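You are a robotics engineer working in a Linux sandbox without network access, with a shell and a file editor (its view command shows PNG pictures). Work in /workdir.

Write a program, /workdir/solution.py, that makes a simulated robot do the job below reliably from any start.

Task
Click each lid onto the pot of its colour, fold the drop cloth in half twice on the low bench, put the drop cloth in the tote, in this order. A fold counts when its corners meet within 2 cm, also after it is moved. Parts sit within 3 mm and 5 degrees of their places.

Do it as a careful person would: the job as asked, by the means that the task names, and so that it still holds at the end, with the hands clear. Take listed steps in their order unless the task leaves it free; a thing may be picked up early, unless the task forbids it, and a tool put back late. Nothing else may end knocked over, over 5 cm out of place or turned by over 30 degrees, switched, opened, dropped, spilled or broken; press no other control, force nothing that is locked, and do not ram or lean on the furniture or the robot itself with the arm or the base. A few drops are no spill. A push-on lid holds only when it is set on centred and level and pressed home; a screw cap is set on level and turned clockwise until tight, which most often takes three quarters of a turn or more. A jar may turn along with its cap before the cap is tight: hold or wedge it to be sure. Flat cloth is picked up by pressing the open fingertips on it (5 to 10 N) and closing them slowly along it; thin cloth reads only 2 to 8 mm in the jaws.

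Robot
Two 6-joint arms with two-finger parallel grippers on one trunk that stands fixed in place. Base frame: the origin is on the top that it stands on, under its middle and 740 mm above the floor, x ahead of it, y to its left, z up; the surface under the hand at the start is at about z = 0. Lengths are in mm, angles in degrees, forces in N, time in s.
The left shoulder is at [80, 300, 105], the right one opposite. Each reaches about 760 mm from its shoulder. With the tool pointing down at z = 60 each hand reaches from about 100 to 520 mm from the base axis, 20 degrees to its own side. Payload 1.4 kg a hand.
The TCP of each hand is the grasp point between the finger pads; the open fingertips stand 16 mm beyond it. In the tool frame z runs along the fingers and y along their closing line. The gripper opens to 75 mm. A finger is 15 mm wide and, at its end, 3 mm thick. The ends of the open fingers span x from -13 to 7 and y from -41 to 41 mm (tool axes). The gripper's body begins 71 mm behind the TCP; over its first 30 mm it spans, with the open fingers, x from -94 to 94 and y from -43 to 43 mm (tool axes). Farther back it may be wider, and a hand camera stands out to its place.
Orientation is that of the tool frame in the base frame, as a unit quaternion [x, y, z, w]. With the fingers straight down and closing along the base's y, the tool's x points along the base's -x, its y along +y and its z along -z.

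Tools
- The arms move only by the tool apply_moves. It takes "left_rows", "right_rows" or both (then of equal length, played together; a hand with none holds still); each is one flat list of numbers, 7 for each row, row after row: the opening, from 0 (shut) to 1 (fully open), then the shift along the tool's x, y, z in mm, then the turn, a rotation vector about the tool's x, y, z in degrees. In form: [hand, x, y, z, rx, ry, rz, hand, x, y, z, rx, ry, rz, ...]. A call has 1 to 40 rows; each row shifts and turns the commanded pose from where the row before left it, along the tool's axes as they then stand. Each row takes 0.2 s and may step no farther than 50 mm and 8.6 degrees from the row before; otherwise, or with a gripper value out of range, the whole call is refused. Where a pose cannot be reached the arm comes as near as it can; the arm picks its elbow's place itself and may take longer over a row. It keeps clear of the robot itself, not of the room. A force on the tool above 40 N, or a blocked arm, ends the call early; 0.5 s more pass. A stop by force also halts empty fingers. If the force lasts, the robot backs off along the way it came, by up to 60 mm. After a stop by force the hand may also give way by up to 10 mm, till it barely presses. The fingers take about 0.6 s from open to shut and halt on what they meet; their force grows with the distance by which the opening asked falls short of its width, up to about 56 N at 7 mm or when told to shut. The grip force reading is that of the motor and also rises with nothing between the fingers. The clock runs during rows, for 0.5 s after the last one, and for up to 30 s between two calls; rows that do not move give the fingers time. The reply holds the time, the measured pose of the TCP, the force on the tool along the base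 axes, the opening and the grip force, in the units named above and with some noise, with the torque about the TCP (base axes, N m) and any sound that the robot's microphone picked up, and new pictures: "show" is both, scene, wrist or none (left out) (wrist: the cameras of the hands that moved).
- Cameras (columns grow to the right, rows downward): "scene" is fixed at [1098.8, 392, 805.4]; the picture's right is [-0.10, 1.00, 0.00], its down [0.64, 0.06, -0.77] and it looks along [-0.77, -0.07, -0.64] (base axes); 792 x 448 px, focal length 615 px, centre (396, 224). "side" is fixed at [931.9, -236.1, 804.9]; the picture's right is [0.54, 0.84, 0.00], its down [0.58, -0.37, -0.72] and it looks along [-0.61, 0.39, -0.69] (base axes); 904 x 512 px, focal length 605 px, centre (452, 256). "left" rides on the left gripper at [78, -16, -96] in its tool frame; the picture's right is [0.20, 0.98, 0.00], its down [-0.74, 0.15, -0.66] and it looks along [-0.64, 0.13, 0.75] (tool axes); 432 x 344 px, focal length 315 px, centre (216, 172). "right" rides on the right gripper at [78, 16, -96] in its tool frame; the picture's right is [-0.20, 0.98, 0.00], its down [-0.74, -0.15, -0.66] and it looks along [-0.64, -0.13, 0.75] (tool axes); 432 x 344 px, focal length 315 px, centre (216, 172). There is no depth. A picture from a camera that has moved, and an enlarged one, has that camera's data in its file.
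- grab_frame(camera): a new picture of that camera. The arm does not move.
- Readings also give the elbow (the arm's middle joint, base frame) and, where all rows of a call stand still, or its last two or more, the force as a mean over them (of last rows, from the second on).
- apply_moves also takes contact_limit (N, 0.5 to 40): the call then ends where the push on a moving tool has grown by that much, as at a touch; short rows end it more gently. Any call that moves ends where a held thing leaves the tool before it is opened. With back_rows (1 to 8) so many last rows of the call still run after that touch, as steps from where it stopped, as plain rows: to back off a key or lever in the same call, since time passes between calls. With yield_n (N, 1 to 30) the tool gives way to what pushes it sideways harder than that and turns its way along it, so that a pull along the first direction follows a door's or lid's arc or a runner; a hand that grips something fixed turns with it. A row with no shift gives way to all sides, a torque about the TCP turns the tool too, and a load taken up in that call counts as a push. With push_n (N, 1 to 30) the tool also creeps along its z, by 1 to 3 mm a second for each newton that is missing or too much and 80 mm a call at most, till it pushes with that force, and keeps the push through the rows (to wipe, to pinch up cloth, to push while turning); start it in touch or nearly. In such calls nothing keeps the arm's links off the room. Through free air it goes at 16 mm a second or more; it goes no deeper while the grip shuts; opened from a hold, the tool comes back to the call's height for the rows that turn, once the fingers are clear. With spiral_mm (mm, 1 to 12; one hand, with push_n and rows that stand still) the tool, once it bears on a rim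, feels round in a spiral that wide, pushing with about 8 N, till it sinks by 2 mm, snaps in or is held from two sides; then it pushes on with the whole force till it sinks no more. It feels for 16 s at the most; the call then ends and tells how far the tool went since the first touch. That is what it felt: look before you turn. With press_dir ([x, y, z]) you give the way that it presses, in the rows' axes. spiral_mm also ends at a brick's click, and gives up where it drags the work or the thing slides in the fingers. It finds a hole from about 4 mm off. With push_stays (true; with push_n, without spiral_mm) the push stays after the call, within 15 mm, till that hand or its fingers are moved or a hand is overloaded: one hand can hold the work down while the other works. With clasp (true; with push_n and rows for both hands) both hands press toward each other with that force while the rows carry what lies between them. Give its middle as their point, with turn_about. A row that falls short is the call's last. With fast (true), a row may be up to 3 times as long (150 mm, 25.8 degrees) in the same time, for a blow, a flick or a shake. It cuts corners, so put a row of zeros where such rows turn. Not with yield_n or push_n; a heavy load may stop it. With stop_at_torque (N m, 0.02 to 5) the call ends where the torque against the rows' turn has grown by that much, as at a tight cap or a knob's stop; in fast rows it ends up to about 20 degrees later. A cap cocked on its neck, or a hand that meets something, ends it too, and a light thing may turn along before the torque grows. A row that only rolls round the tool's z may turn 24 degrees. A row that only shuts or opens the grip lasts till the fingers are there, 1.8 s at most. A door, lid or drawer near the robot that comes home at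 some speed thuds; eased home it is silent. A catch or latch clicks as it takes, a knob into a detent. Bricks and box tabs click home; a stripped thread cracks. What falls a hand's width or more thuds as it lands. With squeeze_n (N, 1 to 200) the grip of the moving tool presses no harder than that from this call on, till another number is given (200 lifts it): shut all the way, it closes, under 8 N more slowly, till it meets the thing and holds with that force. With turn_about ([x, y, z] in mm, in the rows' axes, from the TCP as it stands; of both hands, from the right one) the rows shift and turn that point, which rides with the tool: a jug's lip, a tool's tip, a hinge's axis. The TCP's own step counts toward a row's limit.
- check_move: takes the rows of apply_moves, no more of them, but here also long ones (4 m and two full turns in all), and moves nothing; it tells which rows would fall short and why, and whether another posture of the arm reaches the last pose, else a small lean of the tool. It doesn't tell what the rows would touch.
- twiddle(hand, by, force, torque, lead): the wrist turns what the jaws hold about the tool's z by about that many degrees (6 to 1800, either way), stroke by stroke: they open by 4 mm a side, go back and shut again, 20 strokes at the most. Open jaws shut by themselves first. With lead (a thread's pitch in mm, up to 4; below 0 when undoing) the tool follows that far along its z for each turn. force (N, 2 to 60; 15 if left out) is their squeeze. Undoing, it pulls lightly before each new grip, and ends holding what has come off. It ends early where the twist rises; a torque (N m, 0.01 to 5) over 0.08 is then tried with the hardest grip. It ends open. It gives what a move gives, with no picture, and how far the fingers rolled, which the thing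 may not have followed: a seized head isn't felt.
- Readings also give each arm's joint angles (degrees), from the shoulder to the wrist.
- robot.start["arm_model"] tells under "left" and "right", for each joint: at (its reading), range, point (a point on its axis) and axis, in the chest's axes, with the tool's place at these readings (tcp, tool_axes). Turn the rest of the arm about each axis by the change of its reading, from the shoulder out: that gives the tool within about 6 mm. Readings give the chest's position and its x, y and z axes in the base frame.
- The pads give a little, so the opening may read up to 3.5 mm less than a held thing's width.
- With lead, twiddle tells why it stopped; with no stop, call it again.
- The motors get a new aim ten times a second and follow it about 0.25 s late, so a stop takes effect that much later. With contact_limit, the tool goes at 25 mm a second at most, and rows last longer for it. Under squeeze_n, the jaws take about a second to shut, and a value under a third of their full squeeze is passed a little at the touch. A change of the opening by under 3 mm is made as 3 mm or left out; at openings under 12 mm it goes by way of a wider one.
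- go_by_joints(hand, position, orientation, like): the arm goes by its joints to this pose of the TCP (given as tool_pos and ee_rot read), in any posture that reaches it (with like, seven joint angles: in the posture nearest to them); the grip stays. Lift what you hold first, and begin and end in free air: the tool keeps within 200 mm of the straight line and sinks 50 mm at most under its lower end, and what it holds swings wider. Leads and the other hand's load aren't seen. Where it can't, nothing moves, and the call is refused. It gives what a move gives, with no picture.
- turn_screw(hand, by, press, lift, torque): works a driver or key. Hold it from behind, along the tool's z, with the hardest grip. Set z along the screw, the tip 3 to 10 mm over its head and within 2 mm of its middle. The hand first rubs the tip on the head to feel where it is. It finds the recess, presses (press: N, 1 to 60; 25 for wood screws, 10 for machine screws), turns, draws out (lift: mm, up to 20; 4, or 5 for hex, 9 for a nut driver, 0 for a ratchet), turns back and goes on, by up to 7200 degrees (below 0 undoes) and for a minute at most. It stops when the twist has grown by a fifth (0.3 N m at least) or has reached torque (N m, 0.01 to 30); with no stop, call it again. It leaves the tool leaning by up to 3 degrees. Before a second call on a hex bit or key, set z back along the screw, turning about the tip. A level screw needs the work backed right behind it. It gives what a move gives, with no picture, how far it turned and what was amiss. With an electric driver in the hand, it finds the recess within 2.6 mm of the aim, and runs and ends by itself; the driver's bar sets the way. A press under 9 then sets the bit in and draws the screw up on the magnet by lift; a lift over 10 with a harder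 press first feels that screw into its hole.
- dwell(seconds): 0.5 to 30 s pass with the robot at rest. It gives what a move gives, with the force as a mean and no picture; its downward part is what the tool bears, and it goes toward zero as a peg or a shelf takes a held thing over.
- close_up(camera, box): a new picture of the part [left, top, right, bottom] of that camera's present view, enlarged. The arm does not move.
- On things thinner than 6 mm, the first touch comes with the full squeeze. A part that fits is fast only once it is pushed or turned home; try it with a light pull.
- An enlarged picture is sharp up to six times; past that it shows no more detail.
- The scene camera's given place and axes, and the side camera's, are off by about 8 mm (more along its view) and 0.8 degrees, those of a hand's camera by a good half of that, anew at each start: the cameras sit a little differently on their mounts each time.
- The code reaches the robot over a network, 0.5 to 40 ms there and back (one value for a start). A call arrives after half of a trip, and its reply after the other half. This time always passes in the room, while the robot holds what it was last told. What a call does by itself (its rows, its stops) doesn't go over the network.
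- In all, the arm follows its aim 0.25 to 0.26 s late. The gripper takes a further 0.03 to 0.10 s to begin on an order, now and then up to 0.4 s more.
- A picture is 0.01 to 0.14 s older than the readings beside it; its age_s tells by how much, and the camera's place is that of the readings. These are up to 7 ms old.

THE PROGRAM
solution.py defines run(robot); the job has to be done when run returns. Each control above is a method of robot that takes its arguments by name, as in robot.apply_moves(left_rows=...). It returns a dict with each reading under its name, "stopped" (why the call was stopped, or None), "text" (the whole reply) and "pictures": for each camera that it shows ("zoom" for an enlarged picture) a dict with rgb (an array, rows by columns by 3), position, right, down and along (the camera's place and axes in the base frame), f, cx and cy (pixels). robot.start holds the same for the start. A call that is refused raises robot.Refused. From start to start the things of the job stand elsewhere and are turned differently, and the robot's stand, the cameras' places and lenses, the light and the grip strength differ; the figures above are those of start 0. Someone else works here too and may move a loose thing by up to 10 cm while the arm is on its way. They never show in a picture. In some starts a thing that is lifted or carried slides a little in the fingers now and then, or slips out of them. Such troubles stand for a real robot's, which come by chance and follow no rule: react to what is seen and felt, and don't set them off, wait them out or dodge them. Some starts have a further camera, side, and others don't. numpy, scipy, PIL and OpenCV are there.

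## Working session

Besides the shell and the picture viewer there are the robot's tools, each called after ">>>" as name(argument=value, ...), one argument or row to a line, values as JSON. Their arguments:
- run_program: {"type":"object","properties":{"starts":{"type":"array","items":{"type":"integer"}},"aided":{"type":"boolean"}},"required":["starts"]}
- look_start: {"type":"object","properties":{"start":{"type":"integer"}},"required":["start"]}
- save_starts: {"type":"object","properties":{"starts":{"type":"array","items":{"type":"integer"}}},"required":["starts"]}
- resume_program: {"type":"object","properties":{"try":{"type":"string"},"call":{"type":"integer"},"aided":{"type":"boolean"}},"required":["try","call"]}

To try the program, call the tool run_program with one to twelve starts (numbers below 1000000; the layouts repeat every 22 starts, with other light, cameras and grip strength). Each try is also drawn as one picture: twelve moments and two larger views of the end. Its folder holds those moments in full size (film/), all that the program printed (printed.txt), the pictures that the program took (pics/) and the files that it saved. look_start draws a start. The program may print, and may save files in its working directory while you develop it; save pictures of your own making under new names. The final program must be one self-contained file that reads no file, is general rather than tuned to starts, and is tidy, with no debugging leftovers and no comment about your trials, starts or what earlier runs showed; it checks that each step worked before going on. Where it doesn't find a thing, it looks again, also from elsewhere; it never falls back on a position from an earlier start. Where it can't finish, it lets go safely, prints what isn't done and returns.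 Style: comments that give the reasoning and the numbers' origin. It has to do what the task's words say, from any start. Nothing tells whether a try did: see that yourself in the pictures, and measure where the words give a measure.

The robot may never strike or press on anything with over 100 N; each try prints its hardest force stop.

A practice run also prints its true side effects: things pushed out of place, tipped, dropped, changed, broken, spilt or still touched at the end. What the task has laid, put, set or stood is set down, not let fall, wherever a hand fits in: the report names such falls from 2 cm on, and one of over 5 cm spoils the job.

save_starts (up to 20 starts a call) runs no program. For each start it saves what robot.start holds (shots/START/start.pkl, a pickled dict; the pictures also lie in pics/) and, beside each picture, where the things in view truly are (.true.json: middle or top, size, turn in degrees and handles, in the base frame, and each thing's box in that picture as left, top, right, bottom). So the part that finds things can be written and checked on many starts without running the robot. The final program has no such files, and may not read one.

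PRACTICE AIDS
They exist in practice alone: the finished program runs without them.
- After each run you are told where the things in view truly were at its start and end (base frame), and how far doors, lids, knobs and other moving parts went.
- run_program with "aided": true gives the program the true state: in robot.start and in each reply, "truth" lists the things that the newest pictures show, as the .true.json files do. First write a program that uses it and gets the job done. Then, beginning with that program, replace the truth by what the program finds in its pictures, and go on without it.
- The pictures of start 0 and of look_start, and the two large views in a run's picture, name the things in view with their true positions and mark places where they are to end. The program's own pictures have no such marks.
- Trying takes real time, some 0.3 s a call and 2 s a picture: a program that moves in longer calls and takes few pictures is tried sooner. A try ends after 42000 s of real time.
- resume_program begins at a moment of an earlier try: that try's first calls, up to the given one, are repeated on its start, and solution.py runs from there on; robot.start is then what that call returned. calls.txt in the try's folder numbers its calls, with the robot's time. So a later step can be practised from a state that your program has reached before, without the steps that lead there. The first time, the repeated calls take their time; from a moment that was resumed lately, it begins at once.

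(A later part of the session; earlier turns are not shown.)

View /workdir/view/a.png

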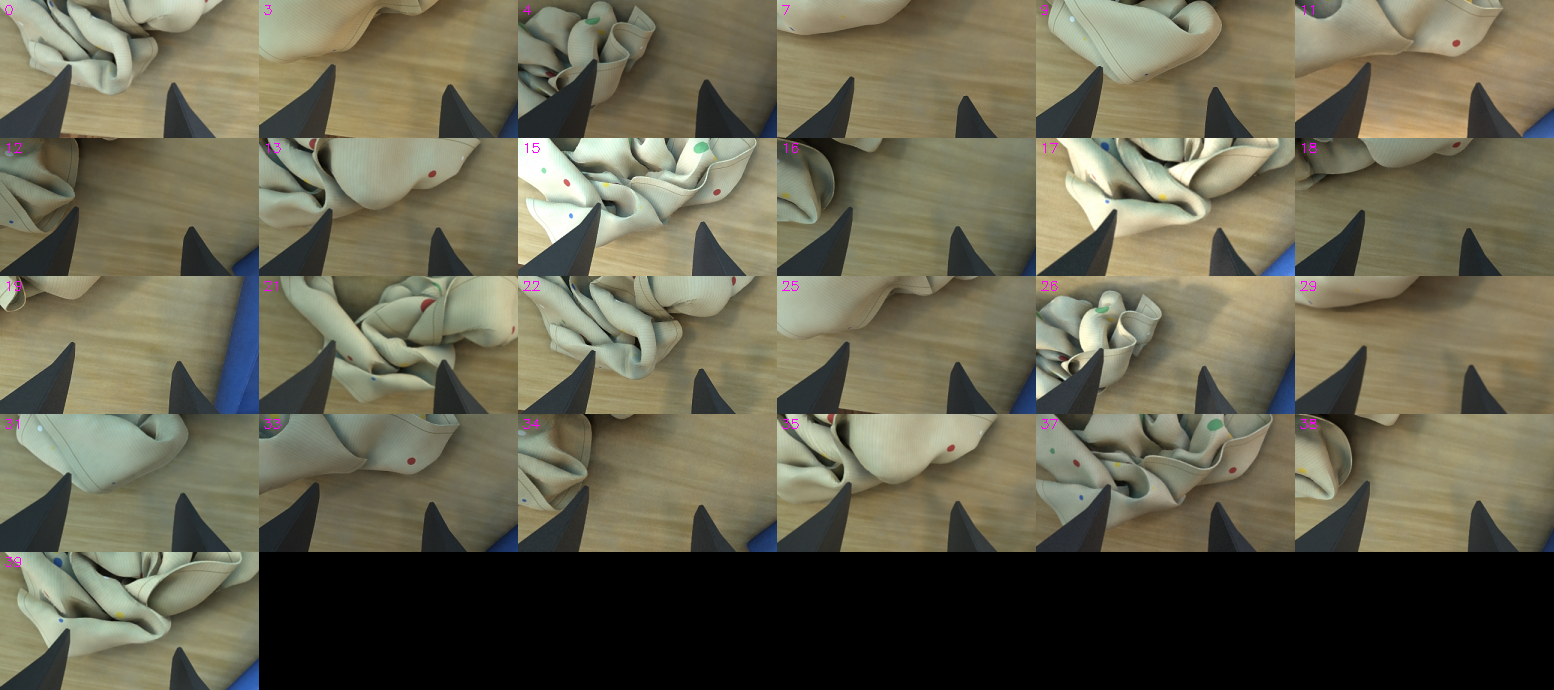

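```bash
cd /workdir && cat >> dev/devtools.py <<'EOF'
def keep(m, shot, tag=''):
    if os.path.basename(os.getcwd()) == 'dev' or not m.robot.truth: return
    t = [t for t in m.robot.truth if t['name'] == 'drop cloth']
    d = dict(rgb=shot.rgb, place=shot.place, axes=shot.axes, f=shot.f, centre=shot.centre, hidden=np.packbits(shot.hidden > 0), hand=isinstance(shot, HandShot), tag=tag, call=CALLS[0],
             corners=np.array(t[0]['own_corners']) if t else None, middle=t[0]['centre'] if t else None)
    pickle.dump(d, open('kept.pkl', 'ab'))
EOF
sh mk.sh <<'EOF'
def main(robot):
    m=Hands(robot);m.survey();note('surveyed')
    m.park(square_round(m.board+[0,330,0],200,50,20));peek(m);save(m)
    mid=at_height([t for t in m.robot.truth if t['name']=='drop cloth'][0]['centre'],0)
    for s in m.fixed_shots(box_corners(mid+30*UP,[230,230,30])): keep(m,s)
    m.things=[Clutter]
    for a in m.arms:
        for q in m.viewpoints(a,[mid],3):
            p=m.route(a,q)
            if p is not None and m.follow({a:p},260): keep(m,m.hand_shot(a))
        m.park(square_round(mid,200,50,20),[a])
EOF
```

```text
(no output)
```

>>> run_program(
  starts=[1,4,5,11,15,16,17,18,20,26,31,33],
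  aided=true,
)

```text
start 1: the program ran to its end; ended at 139 s after 63 calls; force stops 0; side effects: none; picture: runs/035_start1/film.png
truly, at the start (base frame, mm): pot lid middle [505.0, -539.0, 19.0], turned 90.0 degrees; pot lid middle [585.0, -539.0, 19.0], turned 90.0 degrees; pot lid middle [345.0, -539.0, 19.0], turned 90.0 degrees; pot lid middle [425.0, -539.0, 19.0], turned 90.0 degrees; drop cloth middle [443.0, -222.0, 27.0], its own corners [[358.0, -126.0, 1.0], [416.0, -224.0, 1.0], [367.0, -324.0, 6.0], [522.0, -225.0, 1.0]], 15% lying open; low bench top [300.0, -120.0, 0.0], turned 90.0 degrees; tote top [486.0, 257.0, 4.0], turned 76.0 degrees; tote middle [486.0, 257.0, 30.0], turned 76.0 degrees; paint pot board middle [465.0, -485.0, 9.0], turned 90.0 degrees; paint pot strip middle [465.0, -449.0, 33.0], turned 90.0 degrees
truly, at the end (base frame, mm): pot lid middle [505.0, -539.0, 19.0], turned 90.0 degrees; pot lid middle [585.0, -539.0, 19.0], turned 90.0 degrees; pot lid middle [345.0, -539.0, 19.0], turned 90.0 degrees; pot lid middle [425.0, -539.0, 19.0], turned 90.0 degrees; drop cloth middle [443.0, -222.0, 27.0], its own corners [[358.0, -126.0, 1.0], [416.0, -224.0, 1.0], [367.0, -324.0, 6.0], [522.0, -225.0, 1.0]], 15% lying open; low bench top [300.0, -120.0, 0.0], turned 90.0 degrees; tote top [486.0, 257.0, 4.0], turned 76.0 degrees; tote middle [486.0, 257.0, 30.0], turned 76.0 degrees; paint pot board middle [465.0, -485.0, 9.0], turned 90.0 degrees; paint pot strip middle [465.0, -449.0, 33.0], turned 90.0 degrees
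 t=96 [[358, -126, 1], [416, -224, 1], [367, -324, 6], [522, -225, 1]] sides [113.9 111.5 184.  191.6] open 0.15 top 74.0
saved state after own call 48

start 4: the program crashed; ended at 0 s after 1 calls; force stops 0; side effects: none; picture: runs/035_start4/film.png
truly, at the start (base frame, mm): pot lid middle [443.0, -173.0, 19.0], turned 68.0 degrees; pot lid middle [553.0, -191.0, 19.0], turned 103.0 degrees; pot lid middle [295.0, -189.0, 19.0], turned 90.0 degrees; pot lid middle [365.0, -215.0, 19.0], turned -74.0 degrees; drop cloth middle [460.0, 177.0, 26.0], its own corners [[374.0, 268.0, 1.0], [449.0, 180.0, 1.0], [391.0, 42.0, 1.0], [525.0, 179.0, 1.0]], 17% lying open; low bench top [250.0, 230.0, 0.0], turned 90.0 degrees; tote top [398.0, 597.0, 4.0], turned 105.0 degrees; paint pot board middle [415.0, -135.0, 9.0], turned 90.0 degrees; paint pot strip middle [415.0, -99.0, 33.0], turned 90.0 degrees; tote middle [398.0, 597.0, 30.0], turned 105.0 degrees
truly, at the end (base frame, mm): pot lid middle [443.0, -173.0, 19.0], turned 68.0 degrees; pot lid middle [553.0, -191.0, 19.0], turned 103.0 degrees; pot lid middle [295.0, -189.0, 19.0], turned 90.0 degrees; pot lid middle [365.0, -215.0, 19.0], turned -74.0 degrees; drop cloth middle [460.0, 177.0, 26.0], its own corners [[374.0, 268.0, 1.0], [449.0, 180.0, 1.0], [391.0, 42.0, 1.0], [525.0, 179.0, 1.0]], 17% lying open; low bench top [250.0, 230.0, 0.0], turned 90.0 degrees; tote top [398.0, 597.0, 4.0], turned 105.0 degrees; paint pot board middle [415.0, -135.0, 9.0], turned 90.0 degrees; paint pot strip middle [415.0, -99.0, 33.0], turned 90.0 degrees; tote middle [398.0, 597.0, 30.0], turned 105.0 degrees
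Traceback (most recent call last):
  File "solution.py", line 1681, in run
    main(robot if type(robot).__name__ == 'Replay' else Recorder(robot))
    ~~~~^^^^^^^^^^^^^^^^^^^^^^^^^^^^^^^^^^^^^^^^^^^^^^^^^^^^^^^^^^^^^^^^
  File "solution.py", line 1751, in main
    m=Hands(robot);m.survey();note('surveyed')
                   ~~~~~~~~^^
  File "solution.py", line 1277, in survey
    self.park(np.c_[x, y, 0 * x])
    ~~~~~~~~~^^^^^^^^^^^^^^^^^^^^
  File "solution.py", line 1156, in park
    if path is not None and self.follow({arm: path}, 260):
                            ~~~~~~~~~~~^^^^^^^^^^^^^^^^^^
  File "solution.py", line 478, in follow
    return self.send(aims)
           ~~~~~~~~~^^^^^^
  File "solution.py", line 418, in send
    self.take(self.robot.apply_moves(**{
              ~~~~~~~~~~~~~~~~~~~~~~^^^^
  File "solution.py", line 1675, in call
    r = getattr(s._r, name)(**k); s.n += 1; CALLS[0] = s.n
Refused: 1.0013 is not a number from 0 to 1

start 5: the program ran to its end; ended at 148 s after 67 calls; force stops 0; side effects: none; picture: runs/035_start5/film.png
truly, at the start (base frame, mm): pot lid middle [505.0, -539.0, 19.0], turned 90.0 degrees; pot lid middle [586.0, -557.0, 19.0], turned 135.0 degrees; pot lid middle [345.0, -539.0, 19.0], turned 90.0 degrees; pot lid middle [421.0, -521.0, 19.0], turned -107.0 degrees; drop cloth middle [438.0, -233.0, 30.0], its own corners [[352.0, -122.0, 1.0], [426.0, -219.0, 1.0], [387.0, -317.0, 6.0], [508.0, -224.0, 25.0]], 15% lying open; low bench top [300.0, -120.0, 0.0], turned 90.0 degrees; tote top [507.0, 243.0, 4.0], turned 88.0 degrees; tote middle [507.0, 243.0, 30.0], turned 88.0 degrees; paint pot board middle [465.0, -485.0, 9.0], turned 90.0 degrees; paint pot strip middle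 [465.0, -449.0, 33.0], turned 90.0 degrees
truly, at the end (base frame, mm): pot lid middle [505.0, -539.0, 19.0], turned 90.0 degrees; pot lid middle [586.0, -557.0, 19.0], turned 135.0 degrees; pot lid middle [345.0, -539.0, 19.0], turned 90.0 degrees; pot lid middle [421.0, -521.0, 19.0], turned -107.0 degrees; drop cloth middle [438.0, -233.0, 30.0], its own corners [[352.0, -122.0, 1.0], [426.0, -219.0, 1.0], [387.0, -317.0, 6.0], [508.0, -224.0, 25.0]], 15% lying open; low bench top [300.0, -120.0, 0.0], turned 90.0 degrees; tote top [507.0, 243.0, 4.0], turned 88.0 degrees; tote middle [507.0, 243.0, 30.0], turned 88.0 degrees; small spray bottle middle [-240.0, -700.0, 272.0], turned -90.0 degrees
 t=107 [[352, -122, 1], [426, -219, 1], [387, -317, 6], [508, -224, 25]] sides [122.  105.6 153.8 187.9] open 0.15 top 96.0
saved state after own call 51

start 11: the program ran to its end; ended at 122 s after 65 calls; force stops 0; side effects: none; picture: runs/035_start11/film.png
truly, at the start (base frame, mm): pot lid middle [455.0, -189.0, 19.0], turned 90.0 degrees; pot lid middle [559.0, -176.0, 19.0], turned 25.0 degrees; pot lid middle [285.0, -186.0, 19.0], turned 28.0 degrees; pot lid middle [375.0, -189.0, 19.0], turned 90.0 degrees; drop cloth middle [388.0, 212.0, 31.0], its own corners [[333.0, 333.0, 1.0], [369.0, 225.0, 1.0], [303.0, 134.0, 1.0], [454.0, 202.0, 34.0]], 14% lying open; low bench top [250.0, 230.0, 0.0], turned 90.0 degrees; tote top [390.0, 640.0, 4.0], turned 82.0 degrees; paint pot board middle [415.0, -135.0, 9.0], turned 90.0 degrees; paint pot strip middle [415.0, -99.0, 33.0], turned 90.0 degrees; tote middle [390.0, 640.0, 30.0], turned 82.0 degrees
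truly, at the end (base frame, mm): pot lid middle [455.0, -189.0, 19.0], turned 90.0 degrees; pot lid middle [559.0, -176.0, 19.0], turned 25.0 degrees; pot lid middle [285.0, -186.0, 19.0], turned 28.0 degrees; pot lid middle [375.0, -189.0, 19.0], turned 90.0 degrees; drop cloth middle [388.0, 212.0, 31.0], its own corners [[333.0, 333.0, 1.0], [369.0, 225.0, 1.0], [303.0, 134.0, 1.0], [454.0, 202.0, 34.0]], 14% lying open; low bench top [250.0, 230.0, 0.0], turned 90.0 degrees; tote top [390.0, 640.0, 4.0], turned 82.0 degrees; paint pot board middle [415.0, -135.0, 9.0], turned 90.0 degrees; paint pot strip middle [415.0, -99.0, 33.0], turned 90.0 degrees; tote middle [390.0, 640.0, 30.0], turned 82.0 degrees
 t=82 [[333, 333, 1], [369, 225, 1], [303, 134, 1], [454, 202, 34]] sides [113.8 112.4 168.9 181.4] open 0.14 top 93.0
saved state after own call 50

start 15: the program ran to its end; ended at 126 s after 66 calls; force stops 0; side effects: none; picture: runs/035_start15/film.png
truly, at the start (base frame, mm): pot lid middle [405.0, -89.0, 19.0], turned 90.0 degrees; pot lid middle [485.0, -89.0, 19.0], turned 90.0 degrees; pot lid middle [227.0, -71.0, 19.0], turned 104.0 degrees; pot lid middle [307.0, -112.0, 19.0], turned -93.0 degrees; drop cloth middle [413.0, 250.0, 28.0], its own corners [[326.0, 339.0, 1.0], [392.0, 256.0, 1.0], [340.0, 167.0, 1.0], [493.0, 242.0, 14.0]], 15% lying open; low bench top [200.0, 330.0, 0.0], turned 90.0 degrees; tote top [416.0, 680.0, 4.0], turned 79.0 degrees; paint pot board middle [365.0, -35.0, 9.0], turned 90.0 degrees; paint pot strip middle [365.0, 1.0, 33.0], turned 90.0 degrees; tote middle [416.0, 680.0, 30.0], turned 79.0 degrees
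truly, at the end (base frame, mm): pot lid middle [405.0, -89.0, 19.0], turned 90.0 degrees; pot lid middle [485.0, -89.0, 19.0], turned 90.0 degrees; pot lid middle [227.0, -71.0, 19.0], turned 104.0 degrees; pot lid middle [307.0, -112.0, 19.0], turned -93.0 degrees; drop cloth middle [413.0, 250.0, 28.0], its own corners [[326.0, 339.0, 1.0], [392.0, 256.0, 1.0], [340.0, 167.0, 1.0], [493.0, 242.0, 14.0]], 15% lying open; low bench top [200.0, 330.0, 0.0], turned 90.0 degrees; tote top [416.0, 680.0, 4.0], turned 79.0 degrees; paint pot board middle [365.0, -35.0, 9.0], turned 90.0 degrees; paint pot strip middle [365.0, 1.0, 33.0], turned 90.0 degrees; tote middle [416.0, 680.0, 30.0], turned 79.0 degrees
 t=84 [[326, 339, 1], [392, 256, 1], [340, 167, 1], [493, 242, 14]] sides [106.  103.1 170.9 193.6] open 0.15 top 83.0
saved state after own call 51

start 16: the program ran to its end; ended at 139 s after 66 calls; force stops 0; side effects: none; picture: runs/035_start16/film.png
truly, at the start (base frame, mm): pot lid middle [473.0, -245.0, 19.0], turned -21.0 degrees; pot lid middle [564.0, -244.0, 19.0], turned -88.0 degrees; pot lid middle [266.0, -260.0, 15.0], turned 57.0 degrees; pot lid middle [367.0, -249.0, 19.0], turned -25.0 degrees; drop cloth middle [376.0, 156.0, 28.0], its own corners [[317.0, 274.0, 1.0], [364.0, 186.0, 1.0], [295.0, 29.0, 1.0], [497.0, 91.0, 18.0]], 18% lying open; low bench top [250.0, 180.0, 0.0], turned 90.0 degrees; tote top [407.0, 605.0, 4.0], turned 104.0 degrees; paint pot board middle [415.0, -185.0, 9.0], turned 90.0 degrees; paint pot strip middle [415.0, -149.0, 33.0], turned 90.0 degrees; tote middle [407.0, 605.0, 30.0], turned 104.0 degrees
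truly, at the end (base frame, mm): pot lid middle [473.0, -245.0, 19.0], turned -21.0 degrees; pot lid middle [564.0, -244.0, 19.0], turned -88.0 degrees; pot lid middle [266.0, -260.0, 15.0], turned 57.0 degrees; pot lid middle [367.0, -249.0, 19.0], turned -25.0 degrees; drop cloth middle [376.0, 156.0, 28.0], its own corners [[317.0, 274.0, 1.0], [364.0, 186.0, 1.0], [295.0, 29.0, 1.0], [497.0, 91.0, 18.0]], 18% lying open; low bench top [250.0, 180.0, 0.0], turned 90.0 degrees; tote top [407.0, 605.0, 4.0], turned 104.0 degrees; filler spreader middle [-281.0, 707.0, 169.0], turned -85.0 degrees; paint pot strip middle [415.0, -149.0, 33.0], turned 90.0 degrees; paint pot board middle [415.0, -185.0, 9.0], turned 90.0 degrees; mud pan middle [-450.0, 700.0, 190.0], turned -90.0 degrees; paint brush middle [-402.0, 382.0, 167.0], turned -10.0 degrees
 t=97 [[317, 274, 1], [364, 186, 1], [295, 29, 1], [497, 91, 18]] sides [ 99.8 171.5 212.  257.3] open 0.18 top 97.0
saved state after own call 50

start 17: the program crashed; ended at 0 s after 1 calls; force stops 0; side effects: none; picture: runs/035_start17/film.png
truly, at the start (base frame, mm): pot lid middle [428.0, -139.0, 19.0], turned -176.0 degrees; pot lid middle [510.0, -170.0, 14.0], turned -101.0 degrees; pot lid middle [245.0, -139.0, 19.0], turned 90.0 degrees; pot lid middle [325.0, -139.0, 19.0], turned 90.0 degrees; drop cloth middle [365.0, 275.0, 27.0], its own corners [[297.0, 402.0, 3.0], [343.0, 276.0, 1.0], [294.0, 160.0, 2.0], [469.0, 260.0, 1.0]], 16% lying open; low bench top [200.0, 280.0, 0.0], turned 90.0 degrees; tote top [380.0, 607.0, 4.0], turned 80.0 degrees; paint pot board middle [365.0, -85.0, 9.0], turned 90.0 degrees; paint pot strip middle [365.0, -49.0, 33.0], turned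 90.0 degrees; tote middle [380.0, 607.0, 30.0], turned 80.0 degrees
truly, at the end (base frame, mm): pot lid middle [428.0, -139.0, 19.0], turned -176.0 degrees; pot lid middle [510.0, -170.0, 14.0], turned -101.0 degrees; pot lid middle [245.0, -139.0, 19.0], turned 90.0 degrees; pot lid middle [325.0, -139.0, 19.0], turned 90.0 degrees; drop cloth middle [365.0, 275.0, 27.0], its own corners [[297.0, 402.0, 3.0], [343.0, 276.0, 1.0], [294.0, 160.0, 2.0], [469.0, 260.0, 1.0]], 16% lying open; low bench top [200.0, 280.0, 0.0], turned 90.0 degrees; tote top [380.0, 607.0, 4.0], turned 80.0 degrees; paint pot board middle [365.0, -85.0, 9.0], turned 90.0 degrees; paint pot strip middle [365.0, -49.0, 33.0], turned 90.0 degrees; tote middle [380.0, 607.0, 30.0], turned 80.0 degrees
Traceback (most recent call last):
  File "solution.py", line 1681, in run
    main(robot if type(robot).__name__ == 'Replay' else Recorder(robot))
    ~~~~^^^^^^^^^^^^^^^^^^^^^^^^^^^^^^^^^^^^^^^^^^^^^^^^^^^^^^^^^^^^^^^^
  File "solution.py", line 1751, in main
    m=Hands(robot);m.survey();note('surveyed')
                   ~~~~~~~~^^
  File "solution.py", line 1277, in survey
    self.park(np.c_[x, y, 0 * x])
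    ~~~~~~~~~^^^^^^^^^^^^^^^^^^^^
  File "solution.py", line 1156, in park
    if path is not None and self.follow({arm: path}, 260):
                            ~~~~~~~~~~~^^^^^^^^^^^^^^^^^^
  File "solution.py", line 478, in follow
    return self.send(aims)
           ~~~~~~~~~^^^^^^
  File "solution.py", line 418, in send
    self.take(self.robot.apply_moves(**{
              ~~~~~~~~~~~~~~~~~~~~~~^^^^
  File "solution.py", line 1675, in call
    r = getattr(s._r, name)(**k); s.n += 1; CALLS[0] = s.n
Refused: 1.0013 is not a number from 0 to 1

start 18: the program ran to its end; ended at 140 s after 69 calls; force stops 0; side effects: none; picture: runs/035_start18/film.png
truly, at the start (base frame, mm): pot lid middle [405.0, -139.0, 19.0], turned 90.0 degrees; pot lid middle [485.0, -139.0, 19.0], turned 90.0 degrees; pot lid middle [237.0, -127.0, 19.0], turned -55.0 degrees; pot lid middle [325.0, -139.0, 19.0], turned 90.0 degrees; drop cloth middle [343.0, 194.0, 27.0], its own corners [[284.0, 318.0, 1.0], [334.0, 214.0, 1.0], [248.0, 104.0, 9.0], [379.0, 140.0, 71.0]], 17% lying open; low bench top [200.0, 280.0, 0.0], turned 90.0 degrees; tote top [326.0, 707.0, 4.0], turned 87.0 degrees; paint pot board middle [365.0, -85.0, 9.0], turned 90.0 degrees; paint pot strip middle [365.0, -49.0, 33.0], turned 90.0 degrees; tote middle [326.0, 707.0, 30.0], turned 87.0 degrees
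truly, at the end (base frame, mm): pot lid middle [405.0, -139.0, 19.0], turned 90.0 degrees; pot lid middle [485.0, -139.0, 19.0], turned 90.0 degrees; pot lid middle [237.0, -127.0, 19.0], turned -55.0 degrees; pot lid middle [325.0, -139.0, 19.0], turned 90.0 degrees; drop cloth middle [343.0, 194.0, 27.0], its own corners [[284.0, 318.0, 1.0], [334.0, 214.0, 1.0], [248.0, 104.0, 9.0], [379.0, 140.0, 71.0]], 17% lying open; low bench top [200.0, 280.0, 0.0], turned 90.0 degrees; tote top [326.0, 707.0, 4.0], turned 87.0 degrees; paint pot board middle [365.0, -85.0, 9.0], turned 90.0 degrees; paint pot strip middle [365.0, -49.0, 33.0], turned 90.0 degrees; tote middle [326.0, 707.0, 30.0], turned 87.0 degrees
 t=103 [[284, 318, 1], [334, 214, 1], [248, 104, 9], [379, 140, 71]] sides [115.4 139.9 149.3 213.6] open 0.17 top 75.0
saved state after own call 53

start 20: the program crashed; ended at 0 s after 1 calls; force stops 0; side effects: none; picture: runs/035_start20/film.png
truly, at the start (base frame, mm): pot lid middle [505.0, -539.0, 19.0], turned 90.0 degrees; pot lid middle [620.0, -567.0, 14.0], turned -164.0 degrees; pot lid middle [345.0, -539.0, 19.0], turned 90.0 degrees; pot lid middle [420.0, -553.0, 19.0], turned 64.0 degrees; drop cloth middle [386.0, -160.0, 27.0], its own corners [[322.0, -55.0, 3.0], [375.0, -134.0, 1.0], [307.0, -241.0, 1.0], [491.0, -177.0, 2.0]], 15% lying open; tote top [460.0, 272.0, 4.0], turned 88.0 degrees; tote middle [460.0, 272.0, 30.0], turned 88.0 degrees; paint pot board middle [465.0, -485.0, 9.0], turned 90.0 degrees; paint pot strip middle [465.0, -449.0, 33.0], turned 90.0 degrees; inlay leaflet middle [384.0, 355.0, -232.0], turned 90.0 degrees
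truly, at the end (base frame, mm): pot lid middle [505.0, -539.0, 19.0], turned 90.0 degrees; pot lid middle [620.0, -567.0, 14.0], turned -164.0 degrees; pot lid middle [345.0, -539.0, 19.0], turned 90.0 degrees; pot lid middle [420.0, -553.0, 19.0], turned 64.0 degrees; drop cloth middle [386.0, -160.0, 27.0], its own corners [[322.0, -55.0, 3.0], [375.0, -134.0, 1.0], [307.0, -241.0, 1.0], [491.0, -177.0, 2.0]], 15% lying open; tote top [460.0, 272.0, 4.0], turned 88.0 degrees; tote middle [460.0, 272.0, 30.0], turned 88.0 degrees; paint pot board middle [465.0, -485.0, 9.0], turned 90.0 degrees; paint pot strip middle [465.0, -449.0, 33.0], turned 90.0 degrees; inlay leaflet middle [384.0, 355.0, -232.0], turned 90.0 degrees
Traceback (most recent call last):
  File "solution.py", line 1681, in run
    main(robot if type(robot).__name__ == 'Replay' else Recorder(robot))
    ~~~~^^^^^^^^^^^^^^^^^^^^^^^^^^^^^^^^^^^^^^^^^^^^^^^^^^^^^^^^^^^^^^^^
  File "solution.py", line 1751, in main
    m=Hands(robot);m.survey();note('surveyed')
                   ~~~~~~~~^^
  File "solution.py", line 1277, in survey
    self.park(np.c_[x, y, 0 * x])
    ~~~~~~~~~^^^^^^^^^^^^^^^^^^^^
  File "solution.py", line 1156, in park
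    if path is not None and self.follow({arm: path}, 260):
                            ~~~~~~~~~~~^^^^^^^^^^^^^^^^^^
  File "solution.py", line 478, in follow
    return self.send(aims)
           ~~~~~~~~~^^^^^^
  File "solution.py", line 418, in send
    self.take(self.robot.apply_moves(**{
              ~~~~~~~~~~~~~~~~~~~~~~^^^^
  File "solution.py", line 1675, in call
    r = getattr(s._r, name)(**k); s.n += 1; CALLS[0] = s.n
Refused: 1.0013 is not a number from 0 to 1

start 26: the program ran to its end; ended at 140 s after 66 calls; force stops 0; side effects: none; picture: runs/035_start26/film.png
truly, at the start (base frame, mm): pot lid middle [443.0, -173.0, 19.0], turned 68.0 degrees; pot lid middle [553.0, -191.0, 19.0], turned 103.0 degrees; pot lid middle [295.0, -189.0, 19.0], turned 90.0 degrees; pot lid middle [365.0, -215.0, 19.0], turned -74.0 degrees; drop cloth middle [460.0, 177.0, 26.0], its own corners [[374.0, 268.0, 1.0], [449.0, 180.0, 1.0], [391.0, 42.0, 1.0], [525.0, 179.0, 1.0]], 17% lying open; low bench top [250.0, 230.0, 0.0], turned 90.0 degrees; tote top [398.0, 597.0, 4.0], turned 105.0 degrees; paint pot board middle [415.0, -135.0, 9.0], turned 90.0 degrees; paint pot strip middle [415.0, -99.0, 33.0], turned 90.0 degrees; tote middle [398.0, 597.0, 30.0], turned 105.0 degrees
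truly, at the end (base frame, mm): pot lid middle [443.0, -173.0, 19.0], turned 68.0 degrees; pot lid middle [553.0, -191.0, 19.0], turned 103.0 degrees; pot lid middle [295.0, -189.0, 19.0], turned 90.0 degrees; pot lid middle [365.0, -215.0, 19.0], turned -74.0 degrees; drop cloth middle [460.0, 177.0, 26.0], its own corners [[374.0, 268.0, 1.0], [449.0, 180.0, 1.0], [391.0, 42.0, 1.0], [525.0, 179.0, 1.0]], 17% lying open; low bench top [250.0, 230.0, 0.0], turned 90.0 degrees; tote top [398.0, 597.0, 4.0], turned 105.0 degrees; paint pot board middle [415.0, -135.0, 9.0], turned 90.0 degrees; paint pot strip middle [415.0, -99.0, 33.0], turned 90.0 degrees; tote middle [398.0, 597.0, 30.0], turned 105.0 degrees
 t=96 [[374, 268, 1], [449, 180, 1], [391, 42, 1], [525, 179, 1]] sides [115.6 149.7 191.6 175.3] open 0.17 top 83.0
saved state after own call 50

start 31: the program ran to its end; ended at 142 s after 69 calls; force stops 0; side effects: none; picture: runs/035_start31/film.png
truly, at the start (base frame, mm): pot lid middle [405.0, -89.0, 19.0], turned 90.0 degrees; pot lid middle [485.0, -89.0, 19.0], turned 90.0 degrees; pot lid middle [245.0, -89.0, 19.0], turned 90.0 degrees; pot lid middle [325.0, -89.0, 19.0], turned 90.0 degrees; drop cloth middle [347.0, 281.0, 31.0], its own corners [[258.0, 375.0, 1.0], [332.0, 285.0, 1.0], [293.0, 169.0, 6.0], [442.0, 280.0, 37.0]], 15% lying open; low bench top [200.0, 330.0, 0.0], turned 90.0 degrees; tote top [365.0, 694.0, 4.0], turned 95.0 degrees; paint pot board middle [365.0, -35.0, 9.0], turned 90.0 degrees; paint pot strip middle [365.0, 1.0, 33.0], turned 90.0 degrees; tote middle [365.0, 694.0, 30.0], turned 95.0 degrees
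truly, at the end (base frame, mm): pot lid middle [405.0, -89.0, 19.0], turned 90.0 degrees; pot lid middle [485.0, -89.0, 19.0], turned 90.0 degrees; pot lid middle [245.0, -89.0, 19.0], turned 90.0 degrees; pot lid middle [325.0, -89.0, 19.0], turned 90.0 degrees; drop cloth middle [347.0, 281.0, 31.0], its own corners [[258.0, 375.0, 1.0], [332.0, 285.0, 1.0], [293.0, 169.0, 6.0], [442.0, 280.0, 37.0]], 15% lying open; low bench top [200.0, 330.0, 0.0], turned 90.0 degrees; tote top [365.0, 694.0, 4.0], turned 95.0 degrees; paint pot board middle [365.0, -35.0, 9.0], turned 90.0 degrees; paint pot strip middle [365.0, 1.0, 33.0], turned 90.0 degrees; tote middle [365.0, 694.0, 30.0], turned 95.0 degrees
 t=100 [[258, 375, 1], [332, 285, 1], [293, 169, 6], [442, 280, 37]] sides [116.5 122.5 188.4 210.2] open 0.15 top 86.0
saved state after own call 53

start 33: the program ran to its end; ended at 129 s after 65 calls; force stops 0; side effects: none; picture: runs/035_start33/film.png
truly, at the start (base frame, mm): pot lid middle [455.0, -189.0, 19.0], turned 90.0 degrees; pot lid middle [559.0, -176.0, 19.0], turned 25.0 degrees; pot lid middle [285.0, -186.0, 19.0], turned 28.0 degrees; pot lid middle [375.0, -189.0, 19.0], turned 90.0 degrees; drop cloth middle [388.0, 212.0, 31.0], its own corners [[333.0, 333.0, 1.0], [369.0, 225.0, 1.0], [303.0, 134.0, 1.0], [454.0, 202.0, 34.0]], 14% lying open; low bench top [250.0, 230.0, 0.0], turned 90.0 degrees; tote top [390.0, 640.0, 4.0], turned 82.0 degrees; paint pot board middle [415.0, -135.0, 9.0], turned 90.0 degrees; paint pot strip middle [415.0, -99.0, 33.0], turned 90.0 degrees; tote middle [390.0, 640.0, 30.0], turned 82.0 degrees
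truly, at the end (base frame, mm): pot lid middle [455.0, -189.0, 19.0], turned 90.0 degrees; pot lid middle [559.0, -176.0, 19.0], turned 25.0 degrees; pot lid middle [285.0, -186.0, 19.0], turned 28.0 degrees; pot lid middle [375.0, -189.0, 19.0], turned 90.0 degrees; drop cloth middle [388.0, 212.0, 31.0], its own corners [[333.0, 333.0, 1.0], [369.0, 225.0, 1.0], [303.0, 134.0, 1.0], [454.0, 202.0, 34.0]], 14% lying open; low bench top [250.0, 230.0, 0.0], turned 90.0 degrees; tote top [390.0, 640.0, 4.0], turned 82.0 degrees; paint pot board middle [415.0, -135.0, 9.0], turned 90.0 degrees; paint pot strip middle [415.0, -99.0, 33.0], turned 90.0 degrees; tote middle [390.0, 640.0, 30.0], turned 82.0 degrees
 t=86 [[333, 333, 1], [369, 225, 1], [303, 134, 1], [454, 202, 34]] sides [113.8 112.4 168.9 181.4] open 0.14 top 93.0
saved state after own call 50
```

```bash
cd /workdir; python3 - <<'EOF'
from sub import *
sub('a_core.py',"self.grip = self.opening / JAW","self.grip = min(self.opening / JAW, 1.0)")
EOF
cat > dev/kept.py <<'EOF'
import sys,glob,pickle,numpy as np,cv2
sys.path.insert(0,'/workdir/dev')
import lib
from cam import sheet
np.set_printoptions(precision=1,suppress=True,linewidth=170)
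def shots(pat):
    out=[]
    for f in sorted(glob.glob('/workdir/runs/'+pat+'*/kept.pkl')):
        h=open(f,'rb')
        while True:
            try: d=pickle.load(h)
            except EOFError: break
            s=lib.Shot.__new__(lib.Shot);s.__dict__.update(d);s.size=np.array(s.rgb.shape[1::-1])
            s.hidden=np.unpackbits(d['hidden'])[:s.size.prod()].reshape(s.rgb.shape[:2]);s.name=f.split('/')[-2].replace('_start','/')+':%d'%s.call
            out.append(s)
    return out
def label(im,t): cv2.putText(im,t,(3,12),0,.42,(255,0,255),1);return im
EOF
cd dev; python3 - <<'EOF'
from kept import *
ims=[]
for s in shots('035'):
    if not s.hand or not s.name.split('/')[1].split(':')[0] in ('1','15','16','18','26','33'): continue
    im=s.rgb.copy()
    if s.corners is not None:
        for k,u in enumerate(s.pixel(s.corners)): cv2.circle(im,tuple(int(v) for v in u),9,(255,0,0),1)
    ims.append(label(cv2.resize(im[:250],None,fx=.62,fy=.62,interpolation=cv2.INTER_AREA),s.name))
sheet(ims,6,'/workdir/view/a.png')
EOF
```

```text
(no output)
```

View /workdir/view/a.png

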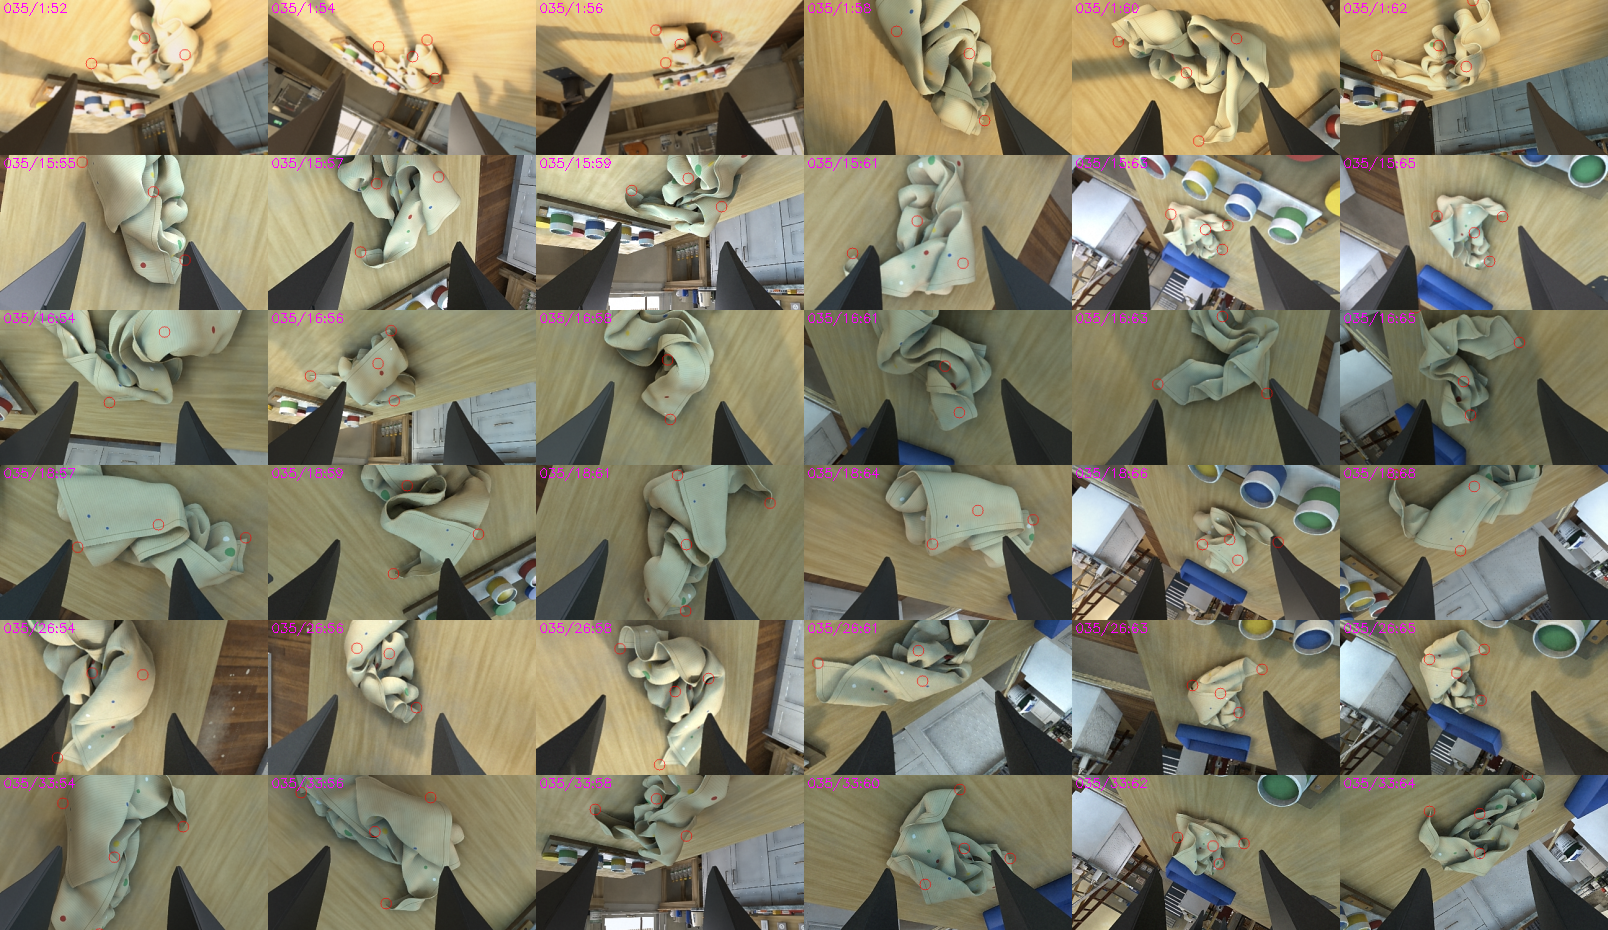

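```bash
cd /workdir && ls && wc -l src/* dev/*.py exp/*.py && cat build.py mk.sh
```

```text
build.py
dev
exp
mk.sh
pics
runs
shots
solution.py
src
start0
sub.py
truth.py
view
   306 src/a_core.py
   262 src/b_motion.py
   382 src/c_sight.py
   369 src/d_survey.py
   248 src/e_lids.py
    89 src/f_hands.py
    16 dev/an1.py
    22 dev/an10.py
    15 dev/an11.py
    33 dev/an2.py
    18 dev/an3.py
    16 dev/an4.py
    14 dev/an5.py
    17 dev/an6.py
    38 dev/an7.py
    44 dev/an8.py
    31 dev/an9.py
    33 dev/cam.py
    14 dev/crop.py
    14 dev/dbg.py
    57 dev/devtools.py
    12 dev/gr.py
    17 dev/kept.py
    53 dev/kin.py
  1659 dev/lib.py
    14 dev/pics.py
    85 dev/pots0.py
    29 dev/replay.py
    73 dev/rob.py
    10 dev/tr.py
    43 exp/_x.py
     5 exp/c0.py
     8 exp/c1.py
    16 exp/e1.py
    19 exp/e2.py
     4 exp/e3.py
    25 exp/e4.py
  1570 exp/sol020.py
    32 exp/util.py
  5712 total
import sys,glob,re
src=''.join(open(f).read() for f in sorted(glob.glob('/workdir/src/[a-y]_*.py')))
open('/workdir/dev/lib.py','w').write(src+'\ndef note(*a): print(*a)\ndef keep(*a): pass\n')
if len(sys.argv)>1:
    open('/workdir/solution.py','w').write(src+'\n\n'+open('/workdir/dev/devtools.py').read()+'\n\n'+open(sys.argv[1]).read())
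else:
    src+=open(glob.glob('/workdir/src/z_*.py')[0]).read()
    open('/workdir/solution.py','w').write(re.sub(r'(?m)^ *(note|keep)\(.*\n','',src))
cd /workdir; cat exp/util.py - > exp/_x.py; python3 build.py exp/_x.py
```

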